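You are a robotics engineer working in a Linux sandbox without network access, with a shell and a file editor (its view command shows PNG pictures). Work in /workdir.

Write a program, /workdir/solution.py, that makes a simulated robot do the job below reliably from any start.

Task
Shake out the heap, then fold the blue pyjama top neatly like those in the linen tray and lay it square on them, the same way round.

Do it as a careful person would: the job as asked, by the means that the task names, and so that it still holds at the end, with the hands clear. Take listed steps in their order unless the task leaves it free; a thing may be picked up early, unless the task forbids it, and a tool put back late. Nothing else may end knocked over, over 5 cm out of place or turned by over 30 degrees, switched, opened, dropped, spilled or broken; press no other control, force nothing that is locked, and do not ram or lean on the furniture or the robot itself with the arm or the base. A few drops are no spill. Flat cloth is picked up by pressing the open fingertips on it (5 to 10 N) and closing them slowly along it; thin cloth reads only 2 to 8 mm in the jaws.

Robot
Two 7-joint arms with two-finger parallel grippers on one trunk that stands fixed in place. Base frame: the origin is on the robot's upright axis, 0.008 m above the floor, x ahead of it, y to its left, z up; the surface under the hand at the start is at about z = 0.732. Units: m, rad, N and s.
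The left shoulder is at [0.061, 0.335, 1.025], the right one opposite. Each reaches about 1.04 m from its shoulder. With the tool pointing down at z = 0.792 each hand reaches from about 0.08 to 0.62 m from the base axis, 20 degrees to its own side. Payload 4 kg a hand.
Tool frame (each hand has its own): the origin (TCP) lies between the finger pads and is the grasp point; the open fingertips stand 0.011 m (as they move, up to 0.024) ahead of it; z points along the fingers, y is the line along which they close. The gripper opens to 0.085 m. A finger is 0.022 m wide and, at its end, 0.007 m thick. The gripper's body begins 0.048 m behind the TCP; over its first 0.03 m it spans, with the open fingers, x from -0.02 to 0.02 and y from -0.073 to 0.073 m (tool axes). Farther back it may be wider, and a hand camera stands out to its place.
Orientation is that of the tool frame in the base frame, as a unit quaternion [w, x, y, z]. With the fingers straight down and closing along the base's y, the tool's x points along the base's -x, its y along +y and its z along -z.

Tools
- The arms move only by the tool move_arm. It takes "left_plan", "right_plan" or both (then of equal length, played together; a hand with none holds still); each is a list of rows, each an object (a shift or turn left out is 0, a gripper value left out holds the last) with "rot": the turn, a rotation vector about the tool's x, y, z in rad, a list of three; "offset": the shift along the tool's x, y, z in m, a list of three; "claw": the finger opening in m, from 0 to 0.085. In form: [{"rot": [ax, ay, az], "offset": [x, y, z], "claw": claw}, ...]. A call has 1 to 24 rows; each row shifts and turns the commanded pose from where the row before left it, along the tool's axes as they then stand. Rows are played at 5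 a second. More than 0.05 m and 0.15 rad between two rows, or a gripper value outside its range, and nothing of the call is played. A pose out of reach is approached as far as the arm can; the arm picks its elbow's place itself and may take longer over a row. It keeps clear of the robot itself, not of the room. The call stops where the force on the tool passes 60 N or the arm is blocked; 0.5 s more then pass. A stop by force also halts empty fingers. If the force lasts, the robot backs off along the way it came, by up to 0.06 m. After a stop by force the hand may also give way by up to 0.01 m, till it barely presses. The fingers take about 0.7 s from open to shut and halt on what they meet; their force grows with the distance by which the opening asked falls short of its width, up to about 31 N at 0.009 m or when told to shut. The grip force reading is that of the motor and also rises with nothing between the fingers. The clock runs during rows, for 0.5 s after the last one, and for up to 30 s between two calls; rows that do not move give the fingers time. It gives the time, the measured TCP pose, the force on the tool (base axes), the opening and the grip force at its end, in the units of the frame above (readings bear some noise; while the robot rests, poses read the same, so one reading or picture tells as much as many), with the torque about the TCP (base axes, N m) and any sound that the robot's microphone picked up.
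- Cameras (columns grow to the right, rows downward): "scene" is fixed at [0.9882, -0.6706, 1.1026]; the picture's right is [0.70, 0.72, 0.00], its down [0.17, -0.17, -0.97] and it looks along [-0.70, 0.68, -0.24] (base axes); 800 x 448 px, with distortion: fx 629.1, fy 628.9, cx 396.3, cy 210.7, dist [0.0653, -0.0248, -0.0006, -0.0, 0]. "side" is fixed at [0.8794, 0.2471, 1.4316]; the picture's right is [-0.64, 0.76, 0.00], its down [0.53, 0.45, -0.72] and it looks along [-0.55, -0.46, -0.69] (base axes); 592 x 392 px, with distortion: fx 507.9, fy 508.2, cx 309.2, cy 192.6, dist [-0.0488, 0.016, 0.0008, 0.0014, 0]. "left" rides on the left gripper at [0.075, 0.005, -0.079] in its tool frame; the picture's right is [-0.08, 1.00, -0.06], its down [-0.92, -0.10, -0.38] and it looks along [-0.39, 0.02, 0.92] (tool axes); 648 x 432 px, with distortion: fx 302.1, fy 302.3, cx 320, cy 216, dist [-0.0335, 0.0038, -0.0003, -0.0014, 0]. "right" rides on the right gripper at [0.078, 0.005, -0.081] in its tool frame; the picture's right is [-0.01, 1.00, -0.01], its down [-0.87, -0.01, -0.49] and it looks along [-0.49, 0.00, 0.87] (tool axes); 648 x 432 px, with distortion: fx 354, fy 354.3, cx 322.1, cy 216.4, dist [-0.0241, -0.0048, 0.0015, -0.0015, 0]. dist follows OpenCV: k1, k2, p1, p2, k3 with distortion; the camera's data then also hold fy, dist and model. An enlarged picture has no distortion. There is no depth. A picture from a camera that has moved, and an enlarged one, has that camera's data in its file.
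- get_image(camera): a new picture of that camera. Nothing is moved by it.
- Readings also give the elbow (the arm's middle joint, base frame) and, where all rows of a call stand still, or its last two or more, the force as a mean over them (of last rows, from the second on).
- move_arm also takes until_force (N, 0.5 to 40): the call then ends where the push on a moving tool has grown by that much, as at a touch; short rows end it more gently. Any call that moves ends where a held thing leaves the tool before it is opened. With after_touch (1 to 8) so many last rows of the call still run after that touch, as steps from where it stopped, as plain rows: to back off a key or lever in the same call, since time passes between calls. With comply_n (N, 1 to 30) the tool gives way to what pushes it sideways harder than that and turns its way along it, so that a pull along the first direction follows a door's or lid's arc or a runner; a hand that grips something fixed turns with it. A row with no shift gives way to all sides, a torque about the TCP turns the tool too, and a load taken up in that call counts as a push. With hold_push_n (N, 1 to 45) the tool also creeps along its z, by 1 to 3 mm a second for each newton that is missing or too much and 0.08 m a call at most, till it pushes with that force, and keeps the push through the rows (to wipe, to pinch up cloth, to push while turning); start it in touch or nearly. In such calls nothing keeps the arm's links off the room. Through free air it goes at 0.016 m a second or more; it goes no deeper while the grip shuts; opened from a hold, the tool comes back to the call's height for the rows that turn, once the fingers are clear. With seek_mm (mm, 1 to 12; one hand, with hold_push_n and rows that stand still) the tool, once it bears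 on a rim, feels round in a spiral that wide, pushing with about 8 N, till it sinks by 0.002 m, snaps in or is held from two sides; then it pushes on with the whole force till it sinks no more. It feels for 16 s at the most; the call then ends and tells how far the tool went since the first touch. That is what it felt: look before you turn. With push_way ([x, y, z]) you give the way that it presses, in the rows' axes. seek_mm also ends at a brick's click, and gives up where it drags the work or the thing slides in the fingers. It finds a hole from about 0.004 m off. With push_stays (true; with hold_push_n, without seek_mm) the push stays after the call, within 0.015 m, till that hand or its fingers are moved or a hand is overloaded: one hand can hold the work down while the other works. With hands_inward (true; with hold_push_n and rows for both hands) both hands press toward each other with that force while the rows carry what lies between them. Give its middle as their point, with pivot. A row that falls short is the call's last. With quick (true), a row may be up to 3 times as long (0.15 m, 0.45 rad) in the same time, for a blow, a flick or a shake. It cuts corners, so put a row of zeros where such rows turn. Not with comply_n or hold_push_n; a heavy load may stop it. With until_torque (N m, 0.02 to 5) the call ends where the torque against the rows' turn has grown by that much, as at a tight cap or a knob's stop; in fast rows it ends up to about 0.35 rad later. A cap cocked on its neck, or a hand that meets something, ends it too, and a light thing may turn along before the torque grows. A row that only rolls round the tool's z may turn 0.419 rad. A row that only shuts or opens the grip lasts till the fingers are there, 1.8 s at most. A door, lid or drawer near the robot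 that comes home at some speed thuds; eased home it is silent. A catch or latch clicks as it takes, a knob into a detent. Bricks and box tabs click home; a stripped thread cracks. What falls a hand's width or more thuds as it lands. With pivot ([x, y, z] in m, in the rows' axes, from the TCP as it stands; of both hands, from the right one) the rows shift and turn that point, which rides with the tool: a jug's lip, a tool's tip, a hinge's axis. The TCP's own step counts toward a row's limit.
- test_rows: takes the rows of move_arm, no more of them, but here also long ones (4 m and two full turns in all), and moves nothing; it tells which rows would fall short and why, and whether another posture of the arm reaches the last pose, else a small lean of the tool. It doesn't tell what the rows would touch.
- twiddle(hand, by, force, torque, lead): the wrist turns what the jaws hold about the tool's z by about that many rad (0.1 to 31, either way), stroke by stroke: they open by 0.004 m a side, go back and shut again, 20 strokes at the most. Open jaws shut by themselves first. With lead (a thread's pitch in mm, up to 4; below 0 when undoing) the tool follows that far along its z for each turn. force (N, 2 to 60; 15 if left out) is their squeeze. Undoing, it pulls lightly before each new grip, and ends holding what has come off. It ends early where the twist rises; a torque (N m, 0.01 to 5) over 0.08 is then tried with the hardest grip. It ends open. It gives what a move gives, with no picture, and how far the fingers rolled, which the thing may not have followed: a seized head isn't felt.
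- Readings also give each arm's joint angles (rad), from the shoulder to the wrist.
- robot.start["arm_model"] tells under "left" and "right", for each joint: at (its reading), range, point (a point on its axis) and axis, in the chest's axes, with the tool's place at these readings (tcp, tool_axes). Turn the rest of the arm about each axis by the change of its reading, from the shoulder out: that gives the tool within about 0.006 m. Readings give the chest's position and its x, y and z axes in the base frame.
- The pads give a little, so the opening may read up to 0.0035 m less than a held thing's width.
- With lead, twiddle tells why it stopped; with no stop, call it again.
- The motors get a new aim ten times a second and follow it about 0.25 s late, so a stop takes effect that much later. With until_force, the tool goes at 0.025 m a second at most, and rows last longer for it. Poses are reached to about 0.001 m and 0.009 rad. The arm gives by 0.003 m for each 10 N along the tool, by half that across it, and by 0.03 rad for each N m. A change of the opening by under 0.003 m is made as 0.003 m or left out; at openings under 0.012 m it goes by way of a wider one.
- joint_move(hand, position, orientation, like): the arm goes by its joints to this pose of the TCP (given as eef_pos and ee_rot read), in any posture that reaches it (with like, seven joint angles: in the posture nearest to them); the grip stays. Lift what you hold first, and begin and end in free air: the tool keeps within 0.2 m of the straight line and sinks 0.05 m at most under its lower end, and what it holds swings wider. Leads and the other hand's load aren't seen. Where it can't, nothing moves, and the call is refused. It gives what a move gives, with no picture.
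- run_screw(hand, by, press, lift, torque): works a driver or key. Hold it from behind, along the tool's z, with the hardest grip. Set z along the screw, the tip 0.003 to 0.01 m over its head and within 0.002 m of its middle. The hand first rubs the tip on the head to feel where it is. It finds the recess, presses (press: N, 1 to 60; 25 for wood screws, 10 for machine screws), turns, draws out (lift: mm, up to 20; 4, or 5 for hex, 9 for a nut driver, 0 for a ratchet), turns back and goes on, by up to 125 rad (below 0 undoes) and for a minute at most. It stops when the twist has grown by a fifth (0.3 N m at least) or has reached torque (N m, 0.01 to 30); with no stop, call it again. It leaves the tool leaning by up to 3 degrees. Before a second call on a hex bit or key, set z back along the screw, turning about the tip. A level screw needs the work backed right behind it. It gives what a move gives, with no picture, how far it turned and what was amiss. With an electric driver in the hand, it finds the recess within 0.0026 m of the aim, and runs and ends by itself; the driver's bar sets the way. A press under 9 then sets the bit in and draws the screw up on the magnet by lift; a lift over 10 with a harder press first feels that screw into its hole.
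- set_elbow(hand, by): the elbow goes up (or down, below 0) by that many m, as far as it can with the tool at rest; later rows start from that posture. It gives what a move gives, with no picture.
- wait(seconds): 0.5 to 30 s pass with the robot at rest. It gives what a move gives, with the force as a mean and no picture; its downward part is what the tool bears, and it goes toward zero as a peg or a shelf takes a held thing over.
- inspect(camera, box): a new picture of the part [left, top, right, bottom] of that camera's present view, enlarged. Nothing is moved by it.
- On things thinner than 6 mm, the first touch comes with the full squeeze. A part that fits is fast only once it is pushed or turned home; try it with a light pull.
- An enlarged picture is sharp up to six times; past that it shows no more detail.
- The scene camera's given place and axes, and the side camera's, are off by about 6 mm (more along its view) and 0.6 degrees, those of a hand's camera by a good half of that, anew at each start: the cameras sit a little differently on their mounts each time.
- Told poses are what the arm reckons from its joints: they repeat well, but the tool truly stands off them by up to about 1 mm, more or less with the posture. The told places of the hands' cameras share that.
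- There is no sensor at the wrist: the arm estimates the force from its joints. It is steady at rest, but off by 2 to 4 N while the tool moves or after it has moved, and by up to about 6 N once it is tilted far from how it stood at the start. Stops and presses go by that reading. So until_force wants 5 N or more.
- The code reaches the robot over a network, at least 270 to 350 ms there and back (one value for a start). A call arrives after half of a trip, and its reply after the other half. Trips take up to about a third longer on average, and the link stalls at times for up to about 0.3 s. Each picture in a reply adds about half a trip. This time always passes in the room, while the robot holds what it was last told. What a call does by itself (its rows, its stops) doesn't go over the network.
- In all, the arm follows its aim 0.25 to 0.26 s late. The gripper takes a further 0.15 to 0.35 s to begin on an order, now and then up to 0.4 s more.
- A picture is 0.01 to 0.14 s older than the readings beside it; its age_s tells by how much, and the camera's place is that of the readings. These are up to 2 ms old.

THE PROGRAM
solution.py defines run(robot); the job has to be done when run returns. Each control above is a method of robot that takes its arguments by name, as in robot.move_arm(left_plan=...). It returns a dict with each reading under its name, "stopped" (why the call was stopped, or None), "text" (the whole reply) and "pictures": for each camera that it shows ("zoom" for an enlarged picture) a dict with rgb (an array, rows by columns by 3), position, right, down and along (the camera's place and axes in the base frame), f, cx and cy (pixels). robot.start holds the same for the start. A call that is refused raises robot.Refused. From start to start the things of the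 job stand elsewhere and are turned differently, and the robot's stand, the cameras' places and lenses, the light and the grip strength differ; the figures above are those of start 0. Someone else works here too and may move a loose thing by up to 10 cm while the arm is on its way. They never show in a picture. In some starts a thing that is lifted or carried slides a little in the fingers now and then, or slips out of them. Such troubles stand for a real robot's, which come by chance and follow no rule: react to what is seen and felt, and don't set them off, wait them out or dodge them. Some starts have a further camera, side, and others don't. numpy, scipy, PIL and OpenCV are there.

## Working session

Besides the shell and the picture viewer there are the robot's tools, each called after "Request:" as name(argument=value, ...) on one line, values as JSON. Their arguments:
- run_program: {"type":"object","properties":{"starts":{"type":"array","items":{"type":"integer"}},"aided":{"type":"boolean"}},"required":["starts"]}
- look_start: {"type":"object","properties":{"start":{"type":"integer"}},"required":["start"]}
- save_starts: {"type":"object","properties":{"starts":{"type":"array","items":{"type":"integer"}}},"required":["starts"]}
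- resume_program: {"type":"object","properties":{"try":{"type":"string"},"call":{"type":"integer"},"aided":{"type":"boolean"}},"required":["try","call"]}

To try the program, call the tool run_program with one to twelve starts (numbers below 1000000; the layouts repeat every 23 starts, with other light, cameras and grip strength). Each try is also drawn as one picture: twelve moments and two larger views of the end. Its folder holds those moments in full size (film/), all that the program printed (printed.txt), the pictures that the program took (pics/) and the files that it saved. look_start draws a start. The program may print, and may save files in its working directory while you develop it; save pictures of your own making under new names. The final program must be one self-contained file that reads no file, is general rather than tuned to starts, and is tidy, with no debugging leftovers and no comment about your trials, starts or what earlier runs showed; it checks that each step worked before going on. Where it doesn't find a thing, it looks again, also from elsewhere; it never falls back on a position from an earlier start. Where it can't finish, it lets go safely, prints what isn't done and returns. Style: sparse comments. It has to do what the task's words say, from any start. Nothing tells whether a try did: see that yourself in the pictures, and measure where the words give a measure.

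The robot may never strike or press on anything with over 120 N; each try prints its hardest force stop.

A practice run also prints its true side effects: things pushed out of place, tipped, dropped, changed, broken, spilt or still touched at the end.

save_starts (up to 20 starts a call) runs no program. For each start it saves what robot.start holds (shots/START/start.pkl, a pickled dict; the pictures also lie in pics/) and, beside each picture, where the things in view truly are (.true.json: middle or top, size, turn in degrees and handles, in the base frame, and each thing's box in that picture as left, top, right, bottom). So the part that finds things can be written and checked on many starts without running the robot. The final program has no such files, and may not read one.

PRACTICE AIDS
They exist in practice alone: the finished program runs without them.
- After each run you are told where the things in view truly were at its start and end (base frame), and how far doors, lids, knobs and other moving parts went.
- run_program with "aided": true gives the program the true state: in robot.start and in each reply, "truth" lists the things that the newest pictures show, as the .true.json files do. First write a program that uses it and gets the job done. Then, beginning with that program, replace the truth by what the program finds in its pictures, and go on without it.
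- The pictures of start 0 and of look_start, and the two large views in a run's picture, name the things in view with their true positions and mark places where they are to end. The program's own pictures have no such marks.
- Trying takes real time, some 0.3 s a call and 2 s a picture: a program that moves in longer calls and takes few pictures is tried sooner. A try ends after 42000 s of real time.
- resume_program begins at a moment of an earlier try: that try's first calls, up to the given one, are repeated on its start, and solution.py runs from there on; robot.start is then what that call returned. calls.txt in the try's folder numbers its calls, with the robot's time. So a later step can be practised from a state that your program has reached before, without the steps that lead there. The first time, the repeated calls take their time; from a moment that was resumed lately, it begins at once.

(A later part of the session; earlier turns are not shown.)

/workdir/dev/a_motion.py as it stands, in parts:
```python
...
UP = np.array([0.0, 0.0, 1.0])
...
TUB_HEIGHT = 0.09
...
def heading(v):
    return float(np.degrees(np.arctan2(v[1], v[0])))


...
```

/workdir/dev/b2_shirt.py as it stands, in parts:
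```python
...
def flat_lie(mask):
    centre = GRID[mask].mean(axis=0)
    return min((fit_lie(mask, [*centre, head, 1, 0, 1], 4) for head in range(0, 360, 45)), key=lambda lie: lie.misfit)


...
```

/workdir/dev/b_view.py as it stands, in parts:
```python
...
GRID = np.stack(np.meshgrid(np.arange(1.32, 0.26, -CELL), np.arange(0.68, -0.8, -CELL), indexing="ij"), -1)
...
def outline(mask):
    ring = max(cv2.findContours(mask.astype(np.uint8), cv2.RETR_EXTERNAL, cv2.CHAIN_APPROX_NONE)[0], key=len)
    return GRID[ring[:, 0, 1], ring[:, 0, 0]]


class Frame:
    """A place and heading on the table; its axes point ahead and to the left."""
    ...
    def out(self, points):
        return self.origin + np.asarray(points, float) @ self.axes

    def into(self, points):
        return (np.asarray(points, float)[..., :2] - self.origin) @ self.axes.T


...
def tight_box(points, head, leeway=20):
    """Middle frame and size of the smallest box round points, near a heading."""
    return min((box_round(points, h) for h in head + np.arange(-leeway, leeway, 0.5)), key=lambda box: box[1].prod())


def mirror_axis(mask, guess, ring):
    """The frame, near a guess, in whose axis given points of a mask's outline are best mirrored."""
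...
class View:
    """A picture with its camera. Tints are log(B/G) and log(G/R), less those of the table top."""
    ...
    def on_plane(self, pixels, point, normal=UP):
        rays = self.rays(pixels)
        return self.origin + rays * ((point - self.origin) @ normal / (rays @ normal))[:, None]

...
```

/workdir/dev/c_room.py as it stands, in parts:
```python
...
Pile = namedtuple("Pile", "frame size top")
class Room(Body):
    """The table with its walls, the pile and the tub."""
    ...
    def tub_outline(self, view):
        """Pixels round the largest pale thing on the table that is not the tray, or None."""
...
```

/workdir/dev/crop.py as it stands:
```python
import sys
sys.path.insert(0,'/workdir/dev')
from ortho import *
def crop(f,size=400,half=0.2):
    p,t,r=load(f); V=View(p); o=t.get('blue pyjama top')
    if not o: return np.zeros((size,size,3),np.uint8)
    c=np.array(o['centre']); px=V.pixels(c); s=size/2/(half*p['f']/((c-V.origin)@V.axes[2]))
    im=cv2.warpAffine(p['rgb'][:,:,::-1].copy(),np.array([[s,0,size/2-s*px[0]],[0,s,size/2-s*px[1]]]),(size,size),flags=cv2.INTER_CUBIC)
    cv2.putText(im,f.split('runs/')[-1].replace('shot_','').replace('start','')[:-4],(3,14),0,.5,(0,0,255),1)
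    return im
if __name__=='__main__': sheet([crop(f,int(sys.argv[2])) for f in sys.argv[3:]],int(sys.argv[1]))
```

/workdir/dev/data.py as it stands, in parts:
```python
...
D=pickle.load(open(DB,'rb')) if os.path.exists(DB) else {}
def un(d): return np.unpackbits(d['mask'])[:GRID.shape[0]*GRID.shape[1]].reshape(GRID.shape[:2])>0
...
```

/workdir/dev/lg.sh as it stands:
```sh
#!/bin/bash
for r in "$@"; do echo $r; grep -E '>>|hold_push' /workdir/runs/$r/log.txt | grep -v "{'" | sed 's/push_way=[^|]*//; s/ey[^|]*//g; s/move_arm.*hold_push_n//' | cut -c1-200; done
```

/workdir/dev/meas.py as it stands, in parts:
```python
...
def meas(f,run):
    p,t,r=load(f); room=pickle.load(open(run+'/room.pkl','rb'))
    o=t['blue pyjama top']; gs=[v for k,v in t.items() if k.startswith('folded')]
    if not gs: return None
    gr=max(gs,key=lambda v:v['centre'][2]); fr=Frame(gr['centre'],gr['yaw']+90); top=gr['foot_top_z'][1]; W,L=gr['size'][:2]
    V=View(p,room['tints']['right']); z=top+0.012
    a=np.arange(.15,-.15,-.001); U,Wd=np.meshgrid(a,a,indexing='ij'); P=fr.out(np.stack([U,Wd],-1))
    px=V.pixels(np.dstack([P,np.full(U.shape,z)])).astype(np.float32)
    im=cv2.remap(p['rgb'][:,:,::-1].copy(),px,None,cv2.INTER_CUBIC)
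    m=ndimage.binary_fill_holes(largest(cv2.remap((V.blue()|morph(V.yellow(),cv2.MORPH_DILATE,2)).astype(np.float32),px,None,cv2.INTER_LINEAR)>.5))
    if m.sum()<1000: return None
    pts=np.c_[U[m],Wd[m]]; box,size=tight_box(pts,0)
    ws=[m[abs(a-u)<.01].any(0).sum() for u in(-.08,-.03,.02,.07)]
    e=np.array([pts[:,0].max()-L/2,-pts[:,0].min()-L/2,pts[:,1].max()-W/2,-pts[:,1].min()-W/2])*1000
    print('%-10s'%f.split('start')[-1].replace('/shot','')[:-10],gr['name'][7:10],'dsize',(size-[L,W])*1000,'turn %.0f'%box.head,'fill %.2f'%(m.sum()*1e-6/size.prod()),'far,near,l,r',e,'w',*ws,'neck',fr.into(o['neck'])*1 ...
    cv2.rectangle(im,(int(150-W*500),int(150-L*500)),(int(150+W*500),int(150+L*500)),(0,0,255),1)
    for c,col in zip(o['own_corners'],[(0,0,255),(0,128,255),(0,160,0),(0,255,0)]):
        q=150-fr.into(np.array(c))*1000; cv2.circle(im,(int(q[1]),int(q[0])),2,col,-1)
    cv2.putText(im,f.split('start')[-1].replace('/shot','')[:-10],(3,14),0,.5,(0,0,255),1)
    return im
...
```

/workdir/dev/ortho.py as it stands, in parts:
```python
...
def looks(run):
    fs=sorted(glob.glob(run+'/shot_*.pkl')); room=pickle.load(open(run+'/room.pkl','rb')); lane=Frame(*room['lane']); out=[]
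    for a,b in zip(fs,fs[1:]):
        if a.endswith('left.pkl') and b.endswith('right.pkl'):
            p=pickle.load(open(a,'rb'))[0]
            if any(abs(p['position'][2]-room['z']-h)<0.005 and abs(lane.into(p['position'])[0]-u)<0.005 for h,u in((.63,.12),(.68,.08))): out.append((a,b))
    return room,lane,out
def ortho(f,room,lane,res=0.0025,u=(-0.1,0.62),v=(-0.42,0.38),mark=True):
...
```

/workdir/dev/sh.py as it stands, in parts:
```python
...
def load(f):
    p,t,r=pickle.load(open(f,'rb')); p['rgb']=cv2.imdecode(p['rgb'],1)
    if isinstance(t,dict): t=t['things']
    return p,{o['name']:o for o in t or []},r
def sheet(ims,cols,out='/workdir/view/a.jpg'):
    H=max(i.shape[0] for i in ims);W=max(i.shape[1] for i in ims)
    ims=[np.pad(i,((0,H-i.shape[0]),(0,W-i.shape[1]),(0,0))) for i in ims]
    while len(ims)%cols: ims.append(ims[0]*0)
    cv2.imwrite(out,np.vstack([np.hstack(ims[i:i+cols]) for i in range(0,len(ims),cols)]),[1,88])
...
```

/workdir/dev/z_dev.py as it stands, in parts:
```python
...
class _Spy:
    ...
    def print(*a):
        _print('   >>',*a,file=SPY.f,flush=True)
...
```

```bash
cd /workdir/dev && cat > moved.py <<'E'
import glob,pickle,numpy as np,sys
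for run in sys.argv[1:]:
    last={}; out=[]
    for f in sorted(glob.glob(run+'/shot_???_*.pkl')):
        t=pickle.load(open(f,'rb'))[1]
        if isinstance(t,dict): t=t['things']
        n=int(f.split('shot_')[1][:3])
        for o in t or []:
            c=np.array(o['centre']); k=o['name']
            if k in last and np.linalg.norm(c-last[k])>0.008 and (k[0]!='b' or n<21) and 'pink' not in k: out.append(f'{n}:{k.split()[1]} {np.round((c-last[k])[:2]*100).astype(int)}')
            last[k]=c
    if out: print(run[8:],*out,sep=' | ')
E
python3 moved.py ../runs/{004,006,009,014}*
```

```text
004_start0 | 8:pyjama [15  9] | 20:pyjama [-10   2]
004_start1 | 8:pyjama [20  1] | 20:pyjama [-16   9] | 37:tub [ 2 -1] | 39:tub [ 5 -3]
004_start10 | 8:pyjama [17 -2] | 15:pyjama [ 1 -1] | 20:pyjama [-5  2]
004_start13 | 8:pyjama [ 13 -13] | 20:pyjama [-5 -2]
004_start2 | 8:pyjama [15  3] | 15:pyjama [ 1 -1] | 20:pyjama [-21   2]
004_start3 | 8:pyjama [16  5] | 15:pyjama [ 0 -1] | 20:pyjama [-22   3]
004_start4 | 8:pyjama [19 -2] | 20:pyjama [-25  18]
004_start5 | 8:pyjama [17  4] | 20:pyjama [-9 -2]
004_start6 | 8:pyjama [14  2] | 20:pyjama [ 0 -4]
004_start7 | 8:pyjama [18 -4] | 20:pyjama [-15   0]
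004_start8 | 8:pyjama [19  2] | 20:pyjama [-5  2]
004_start9 | 8:pyjama [17  9] | 20:pyjama [-7 -5]
009_start10 | 57:tub [25  1]
009_start12 | 70:tub [17 -1]
009_start14 | 57:tub [18 -1]
009_start15 | 59:tub [19  1]
009_start16 | 81:tub [24  1]
009_start17 | 59:tub [20 -2]
009_start18 | 75:tub [20 -2]
009_start19 | 67:tub [22 -1]
009_start8 | 78:tub [21 -1]
014_start0 | 77:tub [24 -4] | 102:green [ 1 12] | 102:tray [ 1 12] | 128:green [ -1 -12] | 128:tray [ -1 -12]
014_start1 | 117:tub [24 -1] | 141:green [ 1 15] | 141:tray [ 1 15] | 166:green [  0 -14] | 166:tray [  0 -14]
014_start10 | 108:tub [26  1] | 132:green [-1 15] | 132:tray [-1 15] | 158:green [  1 -15] | 158:tray [  1 -15]
014_start11 | 83:tub [16  0]
014_start3 | 69:tub [21 -1] | 93:green [ 1 11] | 93:tray [ 1 11] | 118:green [ -1 -10] | 118:tray [ -1 -10]
014_start4 | 76:tub [22 -1] | 101:green [ 1 15] | 101:tray [ 0 15] | 125:green [ -1 -14] | 125:tray [ -1 -14]
014_start5 | 67:tub [24  0] | 91:green [-1 17] | 91:tray [-1 17] | 116:green [  1 -17] | 116:tray [  1 -17]
014_start6 | 96:tub [23 -1] | 121:green [ 0 19] | 121:tray [ 0 19] | 145:green [  0 -18] | 145:tray [  0 -18]
014_start7 | 67:tub [21  2] | 91:green [-1 12] | 91:tray [-1 12] | 117:green [  1 -12] | 117:tray [  1 -12]
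014_start8 | 86:tub [21 -1] | 110:green [ 1 12] | 110:tray [ 1 12] | 135:green [ -1 -12] | 135:tray [ -1 -12]
014_start9 | 74:tub [20 -3] | 99:green [ 2 23] | 99:tray [ 2 23] | 123:green [ -2 -22] | 123:tray [ -2 -22]
```

```bash
cd /workdir/dev && cat > t13.py <<'E'
from data import *
import meas
np.set_printoptions(precision=0,suppress=True,linewidth=200)
ims=[]
for run in sys.argv[1:]:
    ks=[k for k in D if k.startswith(run.split('runs/')[1]+'/')][-4:]
    line=run[-7:]
    for j,k in enumerate(ks[:3]):
        d=D[k]; m=un(d); o=d['truth']; pts=GRID[m]; lane=Frame(*d['room']['lane']); u=lane.into(pts)[:,0]
        hem=pts[(u>u.min()+.03)&(u<u.min()+.08)].mean(0); neck=np.array(o['neck'][:2]); duck=d['mark'].mean(0)
        if j==0: head=heading(neck-hem)
        if j==2: head=tight_box(outline(m),head)[0].head
        fr=Frame(neck,head); q=fr.into(pts); s=''
        for a in(-.03,-.13,-.22,q[:,0].min()+.04):
            w=q[abs(q[:,0]-a)<.004,1]*1000
            s+=' %3d/%-3d'%(w.max(),-w.min())
        line+=f' |L{np.ptp(q[:,0])*1000:.0f} duck%4d,%3d'%tuple(fr.into(duck)*1000)+s
        if j!=1: ims.append(ortho(d['pair'][0],d['room'],fr,res=.0015,u=(-.45,.04),v=(-.26,.26) if j==0 else (-.13,.13)))
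    print(line)
ims=[np.hstack(ims[i:i+2]) for i in range(0,len(ims),2)]
sheet(ims,3)
E
python3 t13.py ../runs/014_start{1,3,4,8,10,9}
```

```text
_start1 |L437 duck-153, -2 124/143 194/200 155/158 156/156 |L437 duck-149,  0  91/136  89/199  88/153  95/146 |L433 duck-144, -1  89/92   89/93   88/91   91/97 
_start3 |L429 duck-157, -3 100/152 221/188 152/156 149/145 |L436 duck-153, -3  92/160  90/194  86/160  94/152 |L440 duck-152, -5  89/91   92/88   92/86   97/91 
_start4 |L432 duck-147,  3 160/143 219/222 157/150 153/154 |L440 duck-139,  8  93/138  94/229  94/145 102/143 |L438 duck-140, -4  91/90   87/110  85/94   86/107
_start8 |L418 duck-155, 19 122/93  178/175 160/145 152/155 |L421 duck-150, 16 121/68  177/66  159/70  151/94  |L422 duck-145, 22 124/67  126/64  124/61  128/65 
start10 |L437 duck-154,  2 121/152 214/185 159/148 155/154 |L434 duck-150,  1 113/89  212/83  155/84  149/86  |L432 duck-146,  1  97/85   96/81   97/80  101/82 
_start9 |L375 duck-148, -6 132/142 220/173 154/153 154/155 |L375 duck-142, -8 126/81  228/81  146/83  140/104 |L373 duck-142, -2 109/82   98/76   99/75  123/92 
```

View /workdir/view/a.jpg

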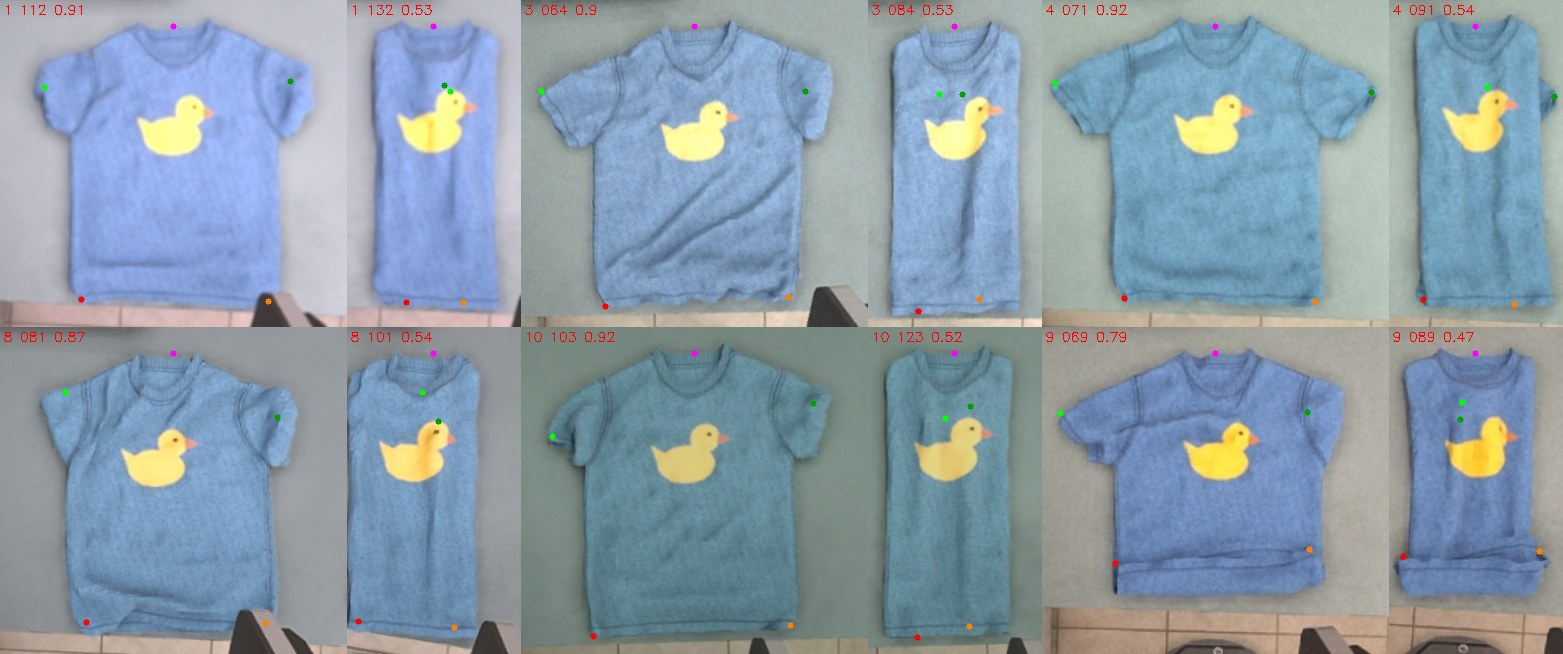

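```bash
cd /workdir/dev && cat > t14.py <<'E'
from data import *
np.set_printoptions(precision=3,suppress=True,linewidth=200)
for s in range(12):
    run=f'../runs/014_start{s}'; room,lane,L=looks(run); b=Room.__new__(Room); b.z=room['z']; b.corner=Frame(*room['corner']); b.depth=room['depth']; p=room['pile']; b.pile=Pile(Frame(p[0],p[1]),p[2],p[3])
    tub=None
    for f in sorted(glob.glob(run+'/shot_*'))[12:]:
        t=pickle.load(open(f,'rb'))[1]; t=t['things'] if isinstance(t,dict) else t
        tub=tub or next((o for o in t if o['name']=='wash tub'),None)
    v=View(load(L[-1][0])[0],room['tints']['left']); px=b.tub_outline(v)
    if px is None or not tub: print(s,None); continue
    rim=v.on_plane(px,UP*(b.z+TUB_HEIGHT))[:,:2]; fr,size=tight_box(rim,b.corner.head,45)
    T=Frame(tub['centre'],tub['yaw']+90)
    print(s,round(b.depth,3),T.origin,T.into(fr.origin),round(fr.head-T.head,1),size,T.into(fr.out([0.075-size[0]/2,-size[1]/2])))
E
python3 t14.py; cat > t15.py <<'E'
from data import *
np.set_printoptions(precision=0,suppress=True,linewidth=200)
ims=[]
for k,d in D.items():
    o=d['truth']
    if not o or o['lies_open']<.76 or len(d['mark'])<400: continue
    m=un(d); lie=flat_lie(m); ring=outline(m); g=lie.frame
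    ahead,aside=g.into(ring).T
    fr=mirror_axis(m,g,ring[(ahead<-.03)&(ahead>-.17)|(ahead>.1)&(np.abs(aside)<.11)])
    duck=fr.into(d['mark'].mean(0)); q=fr.into(GRID[m])-[duck[0],0]
    top=q[:,0].max(); col=q[(q[:,0]>top-.02)&(abs(q[:,1])<.1),1]
    hem=[-q[abs(q[:,1]-a)<.01,0].min() for a in(.12,0,-.12)]
    w=[np.ptp(q[abs(q[:,0]+a)<.004,1]) for a in(.1,.19)]
    cor=[(q@[-1,s]).max() for s in(1,-1)]
    print(k[:3],k[9:-9].replace('/shot',''),o['lies_open'],'duck %.0f top %.0f collar %.0f (%.0f)'%(duck[1]*1000,top*1000,(col.max()+col.min())*500,fr.into(o['neck'])[1]*1000),np.array(hem)*1000,np.array(w)*1000,np.array(cor)*1000)
E
python3 t15.py
```

```text
0 0.805 [1.013 0.222] [-0.089  0.001] -1.5 [0.175 0.326] [-0.106 -0.161]
1 0.802 [1.009 0.236] [-0.078 -0.   ] 1.0 [0.205 0.325] [-0.103 -0.163]
2 None
3 0.804 [1.013 0.228] [-0.144 -0.015] 7.0 [0.101 0.31 ] [-0.1   -0.166]
4 0.807 [1.022 0.294] [-0.106  0.   ] -5.0 [0.143 0.316] [-0.116 -0.157]
5 0.81 [1.008 0.282] [-0.119  0.005] -5.5 [0.132 0.314] [-0.125 -0.152]
6 0.803 [1.021 0.298] [-0.126 -0.013] 0.2 [0.093 0.29 ] [-0.097 -0.158]
7 0.807 [1.019 0.429] [-0.106 -0.019] -0.8 [0.14  0.283] [-0.102 -0.161]
8 0.801 [1.012 0.227] [-0.091 -0.004] 1.5 [0.187 0.311] [-0.105 -0.16 ]
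9 0.801 [1.014 0.192] [-0.06  -0.001] 0.8 [0.231 0.324] [-0.098 -0.163]
10 None
11 0.807 [1.009 0.209] [-0.109  0.009] -4.8 [0.148 0.315] [-0.121 -0.148]
014 0_063 0.85 duck 6 top 150 collar 4 (1) [226. 241. 247.] [304. 310.] [363. 404.]
014 0_072 0.81 duck 3 top 161 collar -4 (7) [216. 222. 232.] [317. 311.] [357. 389.]
014 1_094 0.88 duck -1 top 163 collar 1 (-5) [260. 266. 270.] [308. 312.] [395. 407.]
014 1_112 0.91 duck -2 top 162 collar -4 (-0) [259. 261. 273.] [314. 318.] [399. 418.]
014 10_092 0.92 duck -2 top 164 collar -14 (-6) [267. 259. 256.] [316. 316.] [417. 412.]
014 10_103 0.92 duck 0 top 166 collar -14 (-4) [270. 264. 261.] [311. 314.] [415. 399.]
014 11_062 0.89 duck 2 top 167 collar -8 (-3) [264. 257. 259.] [305. 307.] [402. 405.]
014 11_078 0.87 duck 0 top 163 collar 5 (-12) [258. 252. 258.] [309. 309.] [393. 395.]
014 3_053 0.88 duck -4 top 163 collar -9 (-6) [260. 250. 261.] [318. 322.] [400. 403.]
014 3_064 0.9 duck -1 top 167 collar -16 (4) [264. 252. 252.] [309. 305.] [397. 390.]
014 4_062 0.89 duck 4 top 168 collar -1 (8) [258. 255. 266.] [308. 310.] [394. 414.]
014 4_071 0.92 duck 4 top 165 collar -1 (1) [260. 260. 267.] [306. 316.] [397. 410.]
014 5_053 0.8 duck -3 top 152 collar -10 (-6) [222. 223. 212.] [310. 320.] [365. 359.]
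014 5_062 0.77 duck -1 top 157 collar -4 (2) [216. 213. 213.] [311. 321.] [366. 364.]
014 6_082 0.86 duck -4 top 149 collar 0 (-2) [243. 241. 230.] [313. 307.] [397. 364.]
014 6_091 0.84 duck -4 top 148 collar 5 (-2) [231. 230. 215.] [311. 296.] [378. 348.]
014 7_052 0.84 duck -1 top 154 collar -2 (6) [212. 222. 219.] [315. 328.] [360. 375.]
014 7_062 0.8 duck 0 top 160 collar -0 (6) [205. 212. 215.] [320. 328.] [354. 373.]
014 8_064 0.89 duck 3 top 159 collar 4 (-6) [262. 256. 265.] [301. 306.] [402. 391.]
014 8_081 0.87 duck 7 top 159 collar 1 (-22) [253. 257. 265.] [310. 313.] [388. 394.]
014 9_060 0.85 duck -8 top 151 collar 3 (-5) [231. 242. 237.] [306. 304.] [368. 378.]
014 9_069 0.79 duck -7 top 157 collar -4 (-1) [214. 217. 209.] [309. 309.] [362. 348.]
```

```bash
cd /workdir/dev && fs=""; for s in 1 3 4 10 5 7; do fs="$fs $(ls ../runs/014_start$s/shot_*_side.pkl | tail -2)"; done; python3 crop.py 4 360 $fs; for s in 1 4; do grep -A8 "hold_push" ../runs/014_start$s/log.txt | tail -9 | grep move_arm| sed 's/ey[^|]*//g; s/push_way=[^|]*//' | cut -c1-230; done
```

```text
#149 [3532s] t=426.8 move_arm left_plan=9 right_plan=9 hold_push_n=8 | L [0.619 0.137 0.772] F[ 2.3 -1.2  7.9] w7.2 | R [0.624 0.024 0.771] F[ 2.  -0.9  8.1] w8.0 
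#150 [3577s] t=430.5 move_arm left_plan=12 right_plan=12 | L [0.611 0.14  1.024] F[ 1.  -1.3 -2.1] w6.8 | R [0.617 0.02  1.024] F[-0.2 -0.1 -0.2] w7.6 
#153 [3661s] t=437.3 move_arm left_plan=24 right_plan=24 | L [ 0.59  -0.174  0.864] F[ 1.3 -1.5 -0.6] w6.8 | R [ 0.547 -0.283  0.865] F[ 1.3  0.  -0.5] w7.6 
#154 [3685s] t=438.9 move_arm left_plan=3 right_plan=3 | L [ 0.549 -0.159  0.832] F[1.6 0.2 0.6] w6.8 | R [ 0.506 -0.268  0.833] F[ 1.8 -0.5 -1.1] w7.6 
#155 [3715s] t=442.1 move_arm left_plan=8 right_plan=8 | L [ 0.484 -0.133  0.891] F[ 1.3 -0.6 -0.6] w24.8 | R [ 0.441 -0.242  0.892] F[ 2.1 -0.8 -1.5] w25.6 
#156 [3718s] t=445.8 move_arm left_plan=5 right_plan=5 quick=True | L [0.498 0.279 1.242] F[ 1.8 -0.3 -1.1] w85.2 | R [ 0.513 -0.248  1.149] F[ 1.  -0.4 -1.7] w85.2 
#108 [2624s] t=311.3 move_arm left_plan=9 right_plan=9 hold_push_n=8 | L [0.652 0.158 0.767] F[-1.3 -0.4  8.1] w8.0 | R [0.661 0.056 0.77 ] F[2.  0.2 7.7] w8.8 
#109 [2690s] t=314.8 move_arm left_plan=12 right_plan=12 | L [0.645 0.159 1.021] F[-2.2  1.3  1. ] w8.0 | R [0.654 0.053 1.018] F[ 1.1  0.4 -0.7] w8.0 
#112 [2817s] t=321.7 move_arm left_plan=24 right_plan=24 | L [ 0.576 -0.203  0.862] F[-0.1  0.8  0.1] w7.5 | R [ 0.582 -0.309  0.861] F[1.1 1.1 1.4] w8.0 
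#113 [2866s] t=323.9 move_arm left_plan=3 right_plan=3 | L [ 0.532 -0.205  0.829] F[0.  1.6 0.6] w7.5 | R [ 0.539 -0.311  0.829] F[0.9 1.3 1.4] w8.0 
#114 [2916s] t=327.0 move_arm left_plan=8 right_plan=8 | L [ 0.462 -0.207  0.889] F[-0.5  0.9  0.4] w24.8 | R [ 0.468 -0.315  0.889] F[0.7 2.1 1.6] w25.3 
#115 [2925s] t=331.4 move_arm left_plan=5 right_plan=5 quick=True | L [0.511 0.335 1.238] F[-2.1  1.2  2.1] w84.8 | R [ 0.527 -0.255  1.15 ] F[0.3 1.1 0.8] w85.3 
```

View /workdir/view/a.jpg

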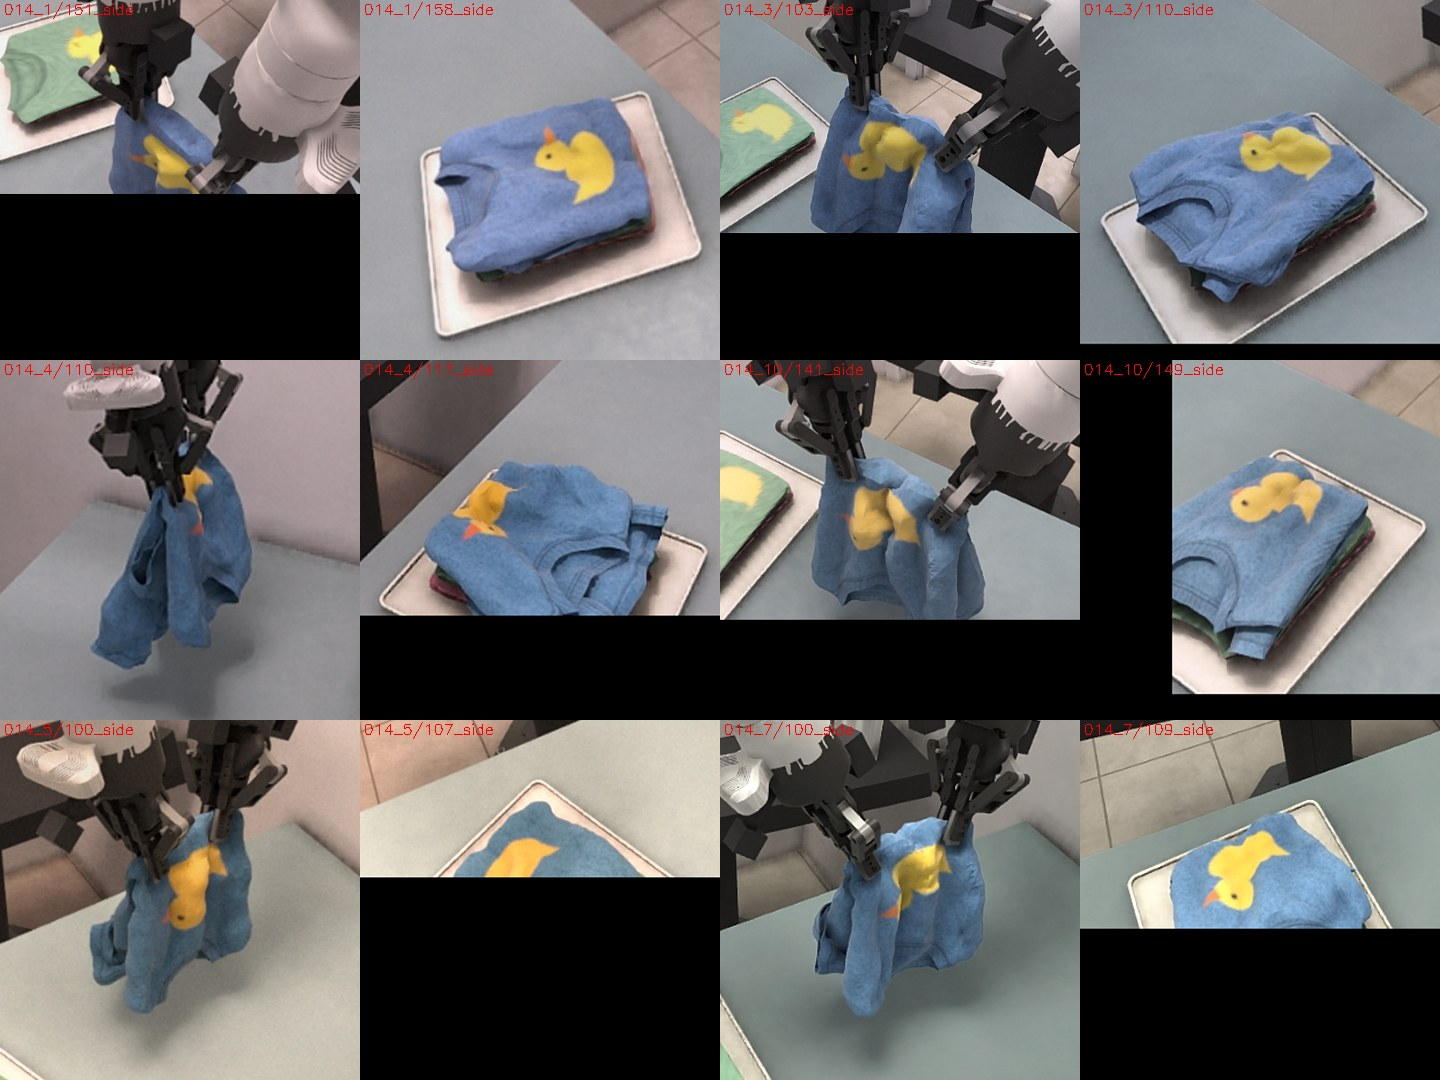

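```bash
cd /workdir/dev && cat > hang.py <<'E'
from ortho import *
np.set_printoptions(precision=0,suppress=True,linewidth=200)
for run in sys.argv[1:]:
    log=open(run+'/log.txt').read().split('\n'); V=eval([l for l in log if "{'" in l][0].split('>>')[1])
    f=sorted(glob.glob(run+'/shot_*_scene.pkl'))[-2]; n=int(f.split('shot_')[1][:3]); o=load(f)[1].get('blue pyjama top')
    def P(k):
        l=[l for l in log if l.startswith(f'#{k} ')][0]; return np.array([[float(x) for x in m.split()] for m in re.findall(r'[LR] \[([^\]]*)\]',l)])
    a,b=P(n-3),P(n-2); room,lane,L=looks(run); o0=load(L[-1][0])[1]['blue pyjama top']; fr=Frame(a.mean(0),heading(a[0]-a[1])-90); z=b[:,2].mean()-.023
    print(run[-7:],V['packet_gap'],'dz %.0f'%((a[:,2].mean()-.023-room['z'])*1000),'flat neck',fr.into(o0['neck'])*1000,'hem',fr.into(o0['own_corners'][:2])[:,0]*1000,'| hang neck %.0f'%((z-o['neck'][2])*1000),fr.into(o['neck'])*1000,'hem',(z-np.array(o['own_corners'])[:2,2])*1000,*(fr.into(o['own_corners'])*1000))
E
python3 hang.py ../runs/014_start{1,3,4,8,10,0,5,6,7,9}
```

```text
_start1 0.07 dz 6 flat neck [208.  -5.] hem [-205. -206.] | hang neck 186 [29.  0.] hem [182. 178.] [-13.  52.] [-12. -44.] [-2. 10.] [-8. 28.]
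_start3 0.055 dz 7 flat neck [208.  -3.] hem [-219. -202.] | hang neck 189 [23. -1.] hem [200. 191.] [ 5. 54.] [ -3. -47.] [-13.   0.] [-16.  18.]
_start4 0.07 dz 7 flat neck [194.  -4.] hem [-211. -225.] | hang neck 155 [52. -6.] hem [188. 200.] [-3. 73.] [-10. -57.] [ -14. -106.] [8. 1.]
_start8 0.084 dz 6 flat neck [214. -33.] hem [-187. -197.] | hang neck 180 [ 23. -49.] hem [154. 171.] [-8. 83.] [ -4. -62.] [ -7. -36.] [-1. 27.]
start10 0.07 dz 7 flat neck [207. -13.] hem [-219. -202.] | hang neck 180 [34. -5.] hem [189. 174.] [-1. 69.] [-23. -19.] [-11. -53.] [-4.  1.]
_start0 0.055 dz 6 flat neck [204. -11.] hem [-105. -145.] | hang neck 188 [34. -4.] hem [158. 167.] [ -1. 105.] [ 11. -82.] [  8. -29.] [-7. 34.]
_start5 0.084 dz 6 flat neck [201.   3.] hem [-100.  -90.] | hang neck 164 [36. -6.] hem [ 94. 161.] [20. 90.] [-14. -98.] [ -7. -15.] [0. 6.]
_start6 0.055 dz 8 flat neck [201. -22.] hem [-128. -126.] | hang neck 181 [ 37. -19.] hem [116. 183.] [23. 92.] [ -4. -93.] [-17. -42.] [-4. -6.]
_start7 0.07 dz 7 flat neck [198.  -0.] hem [-87. -86.] | hang neck 169 [34. -2.] hem [ 94. 128.] [25. 78.] [   5. -107.] [-16.   7.] [-1.  8.]
_start9 0.055 dz 7 flat neck [208. -14.] hem [-95. -89.] | hang neck 191 [25. -7.] hem [ 94. 123.] [-11. 111.] [ -10. -107.] [-15. -11.] [-6.  7.]
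```

```bash
cd /workdir/dev && for s in 4 7 10; do grep -B4 "hold_push" ../runs/014_start$s/log.txt | tail -5 | sed 's/ey[^|]*//g' | cut -c1-300; done; python3 - <<'E'
from data import *
for s in (4,7,10,1,3):
    k=[k for k in D if k.startswith(f'014_start{s}/')][-1]; d=D[k]; m=un(d); fr,size=tight_box(outline(m),d['room']['lane'][1]); print(k,fr.origin,fr.head,size,fr.into(d['truth']['neck']),fr.out([size[0]/2-.218,0]),d['truth']['neck'])
E
```

```text
#105 [2404s] t=None get_image camera=left
#106 [2405s] t=None get_image camera=right
   >> strip [0.438 0.209] 2.5 0.8731390123835847
#107 [2416s] t=302.0 move_arm left_plan=9 right_plan=9 quick=True | L [0.651 0.159 0.769] F[-1.1 -0.3  1.8] w70.0 | R [0.658 0.055 0.771] F[1.  2.2 1.5] w70.0 
#108 [2624s] t=311.3 move_arm left_plan=9 right_plan=9 hold_push_n=8 push_way=[0.22555069515522203, 0.0026299913863447252, 0.9742278825096846] | L [0.652 0.158 0.767] F[-1.3 -0.4  8.1] w8.0 | R [0.661 0.056 0.77 ] F[2.  0.2 7.7] w8.8 
#95 [1993s] t=None get_image camera=left
#96 [1994s] t=None get_image camera=right
   >> strip [0.375 0.234] 6.25 0.7571616349033581
#97 [2014s] t=267.4 move_arm left_plan=8 right_plan=8 quick=True | L [0.579 0.165 0.779] F[1.7 0.1 0.2] w70.4 | R [0.597 0.046 0.78 ] F[-0.1 -0.4  1.5] w70.4 
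#98 [2270s] t=278.1 move_arm left_plan=9 right_plan=9 hold_push_n=8 push_way=[0.0071233295933521845, 0.0019240727227282965, 0.9999727776887629] | L [0.581 0.162 0.779] F[1.2 1.5 6.9] w7.1 | R [0.598 0.052 0.778] F[-2.1  0.5  9.2] w7.1 
#136 [3579s] t=None get_image camera=left
#137 [3580s] t=None get_image camera=right
   >> strip [0.432 0.189] 2.0 0.9357627216491947
#138 [3592s] t=405.9 move_arm left_plan=9 right_plan=9 quick=True | L [0.608 0.128 0.779] F[-0.3 -0.4  0.2] w70.0 | R [0.613 0.002 0.779] F[-0.4  2.2 -0.7] w70.0 
#139 [3655s] t=411.6 move_arm left_plan=9 right_plan=9 hold_push_n=8 push_way=[-0.032923187792444915, 0.0022134723925582105, 0.9994554338460951] | L [0.611 0.123 0.776] F[ 2.1 -0.6  9.3] w8.0 | R [0.616 0.008 0.777] F[0.6 1.5 8.3] w7.7 
014_start4/shot_105_left.pkl [0.65191282 0.09818929] 2.5 [0.43827215 0.20933826] [0.19885002 0.01314951] [0.65304781 0.09823884] [0.85, 0.12, 0.744]
014_start7/shot_095_left.pkl [0.6186968  0.09442315] 6.25 [0.37472893 0.23365846] [0.16994996 0.02421888] [0.58824336 0.09108795] [0.785, 0.137, 0.75]
014_start10/shot_136_left.pkl [0.61212224 0.06349953] 2.0 [0.43181365 0.18896486] [ 0.20869819 -0.00878835] [0.61003034 0.06342648] [0.821, 0.062, 0.749]
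014_start1/shot_146_left.pkl [0.62100563 0.08096746] 1.0 [0.4323125  0.18838457] [0.20903292 0.00038447] [0.61916216 0.08093528] [0.83, 0.085, 0.745]
014_start3/shot_098_left.pkl [0.61891877 0.08953768] -4.0 [0.43921   0.1914658] [ 0.21172066 -0.00177312] [0.62051986 0.08942572] [0.83, 0.073, 0.744]
```

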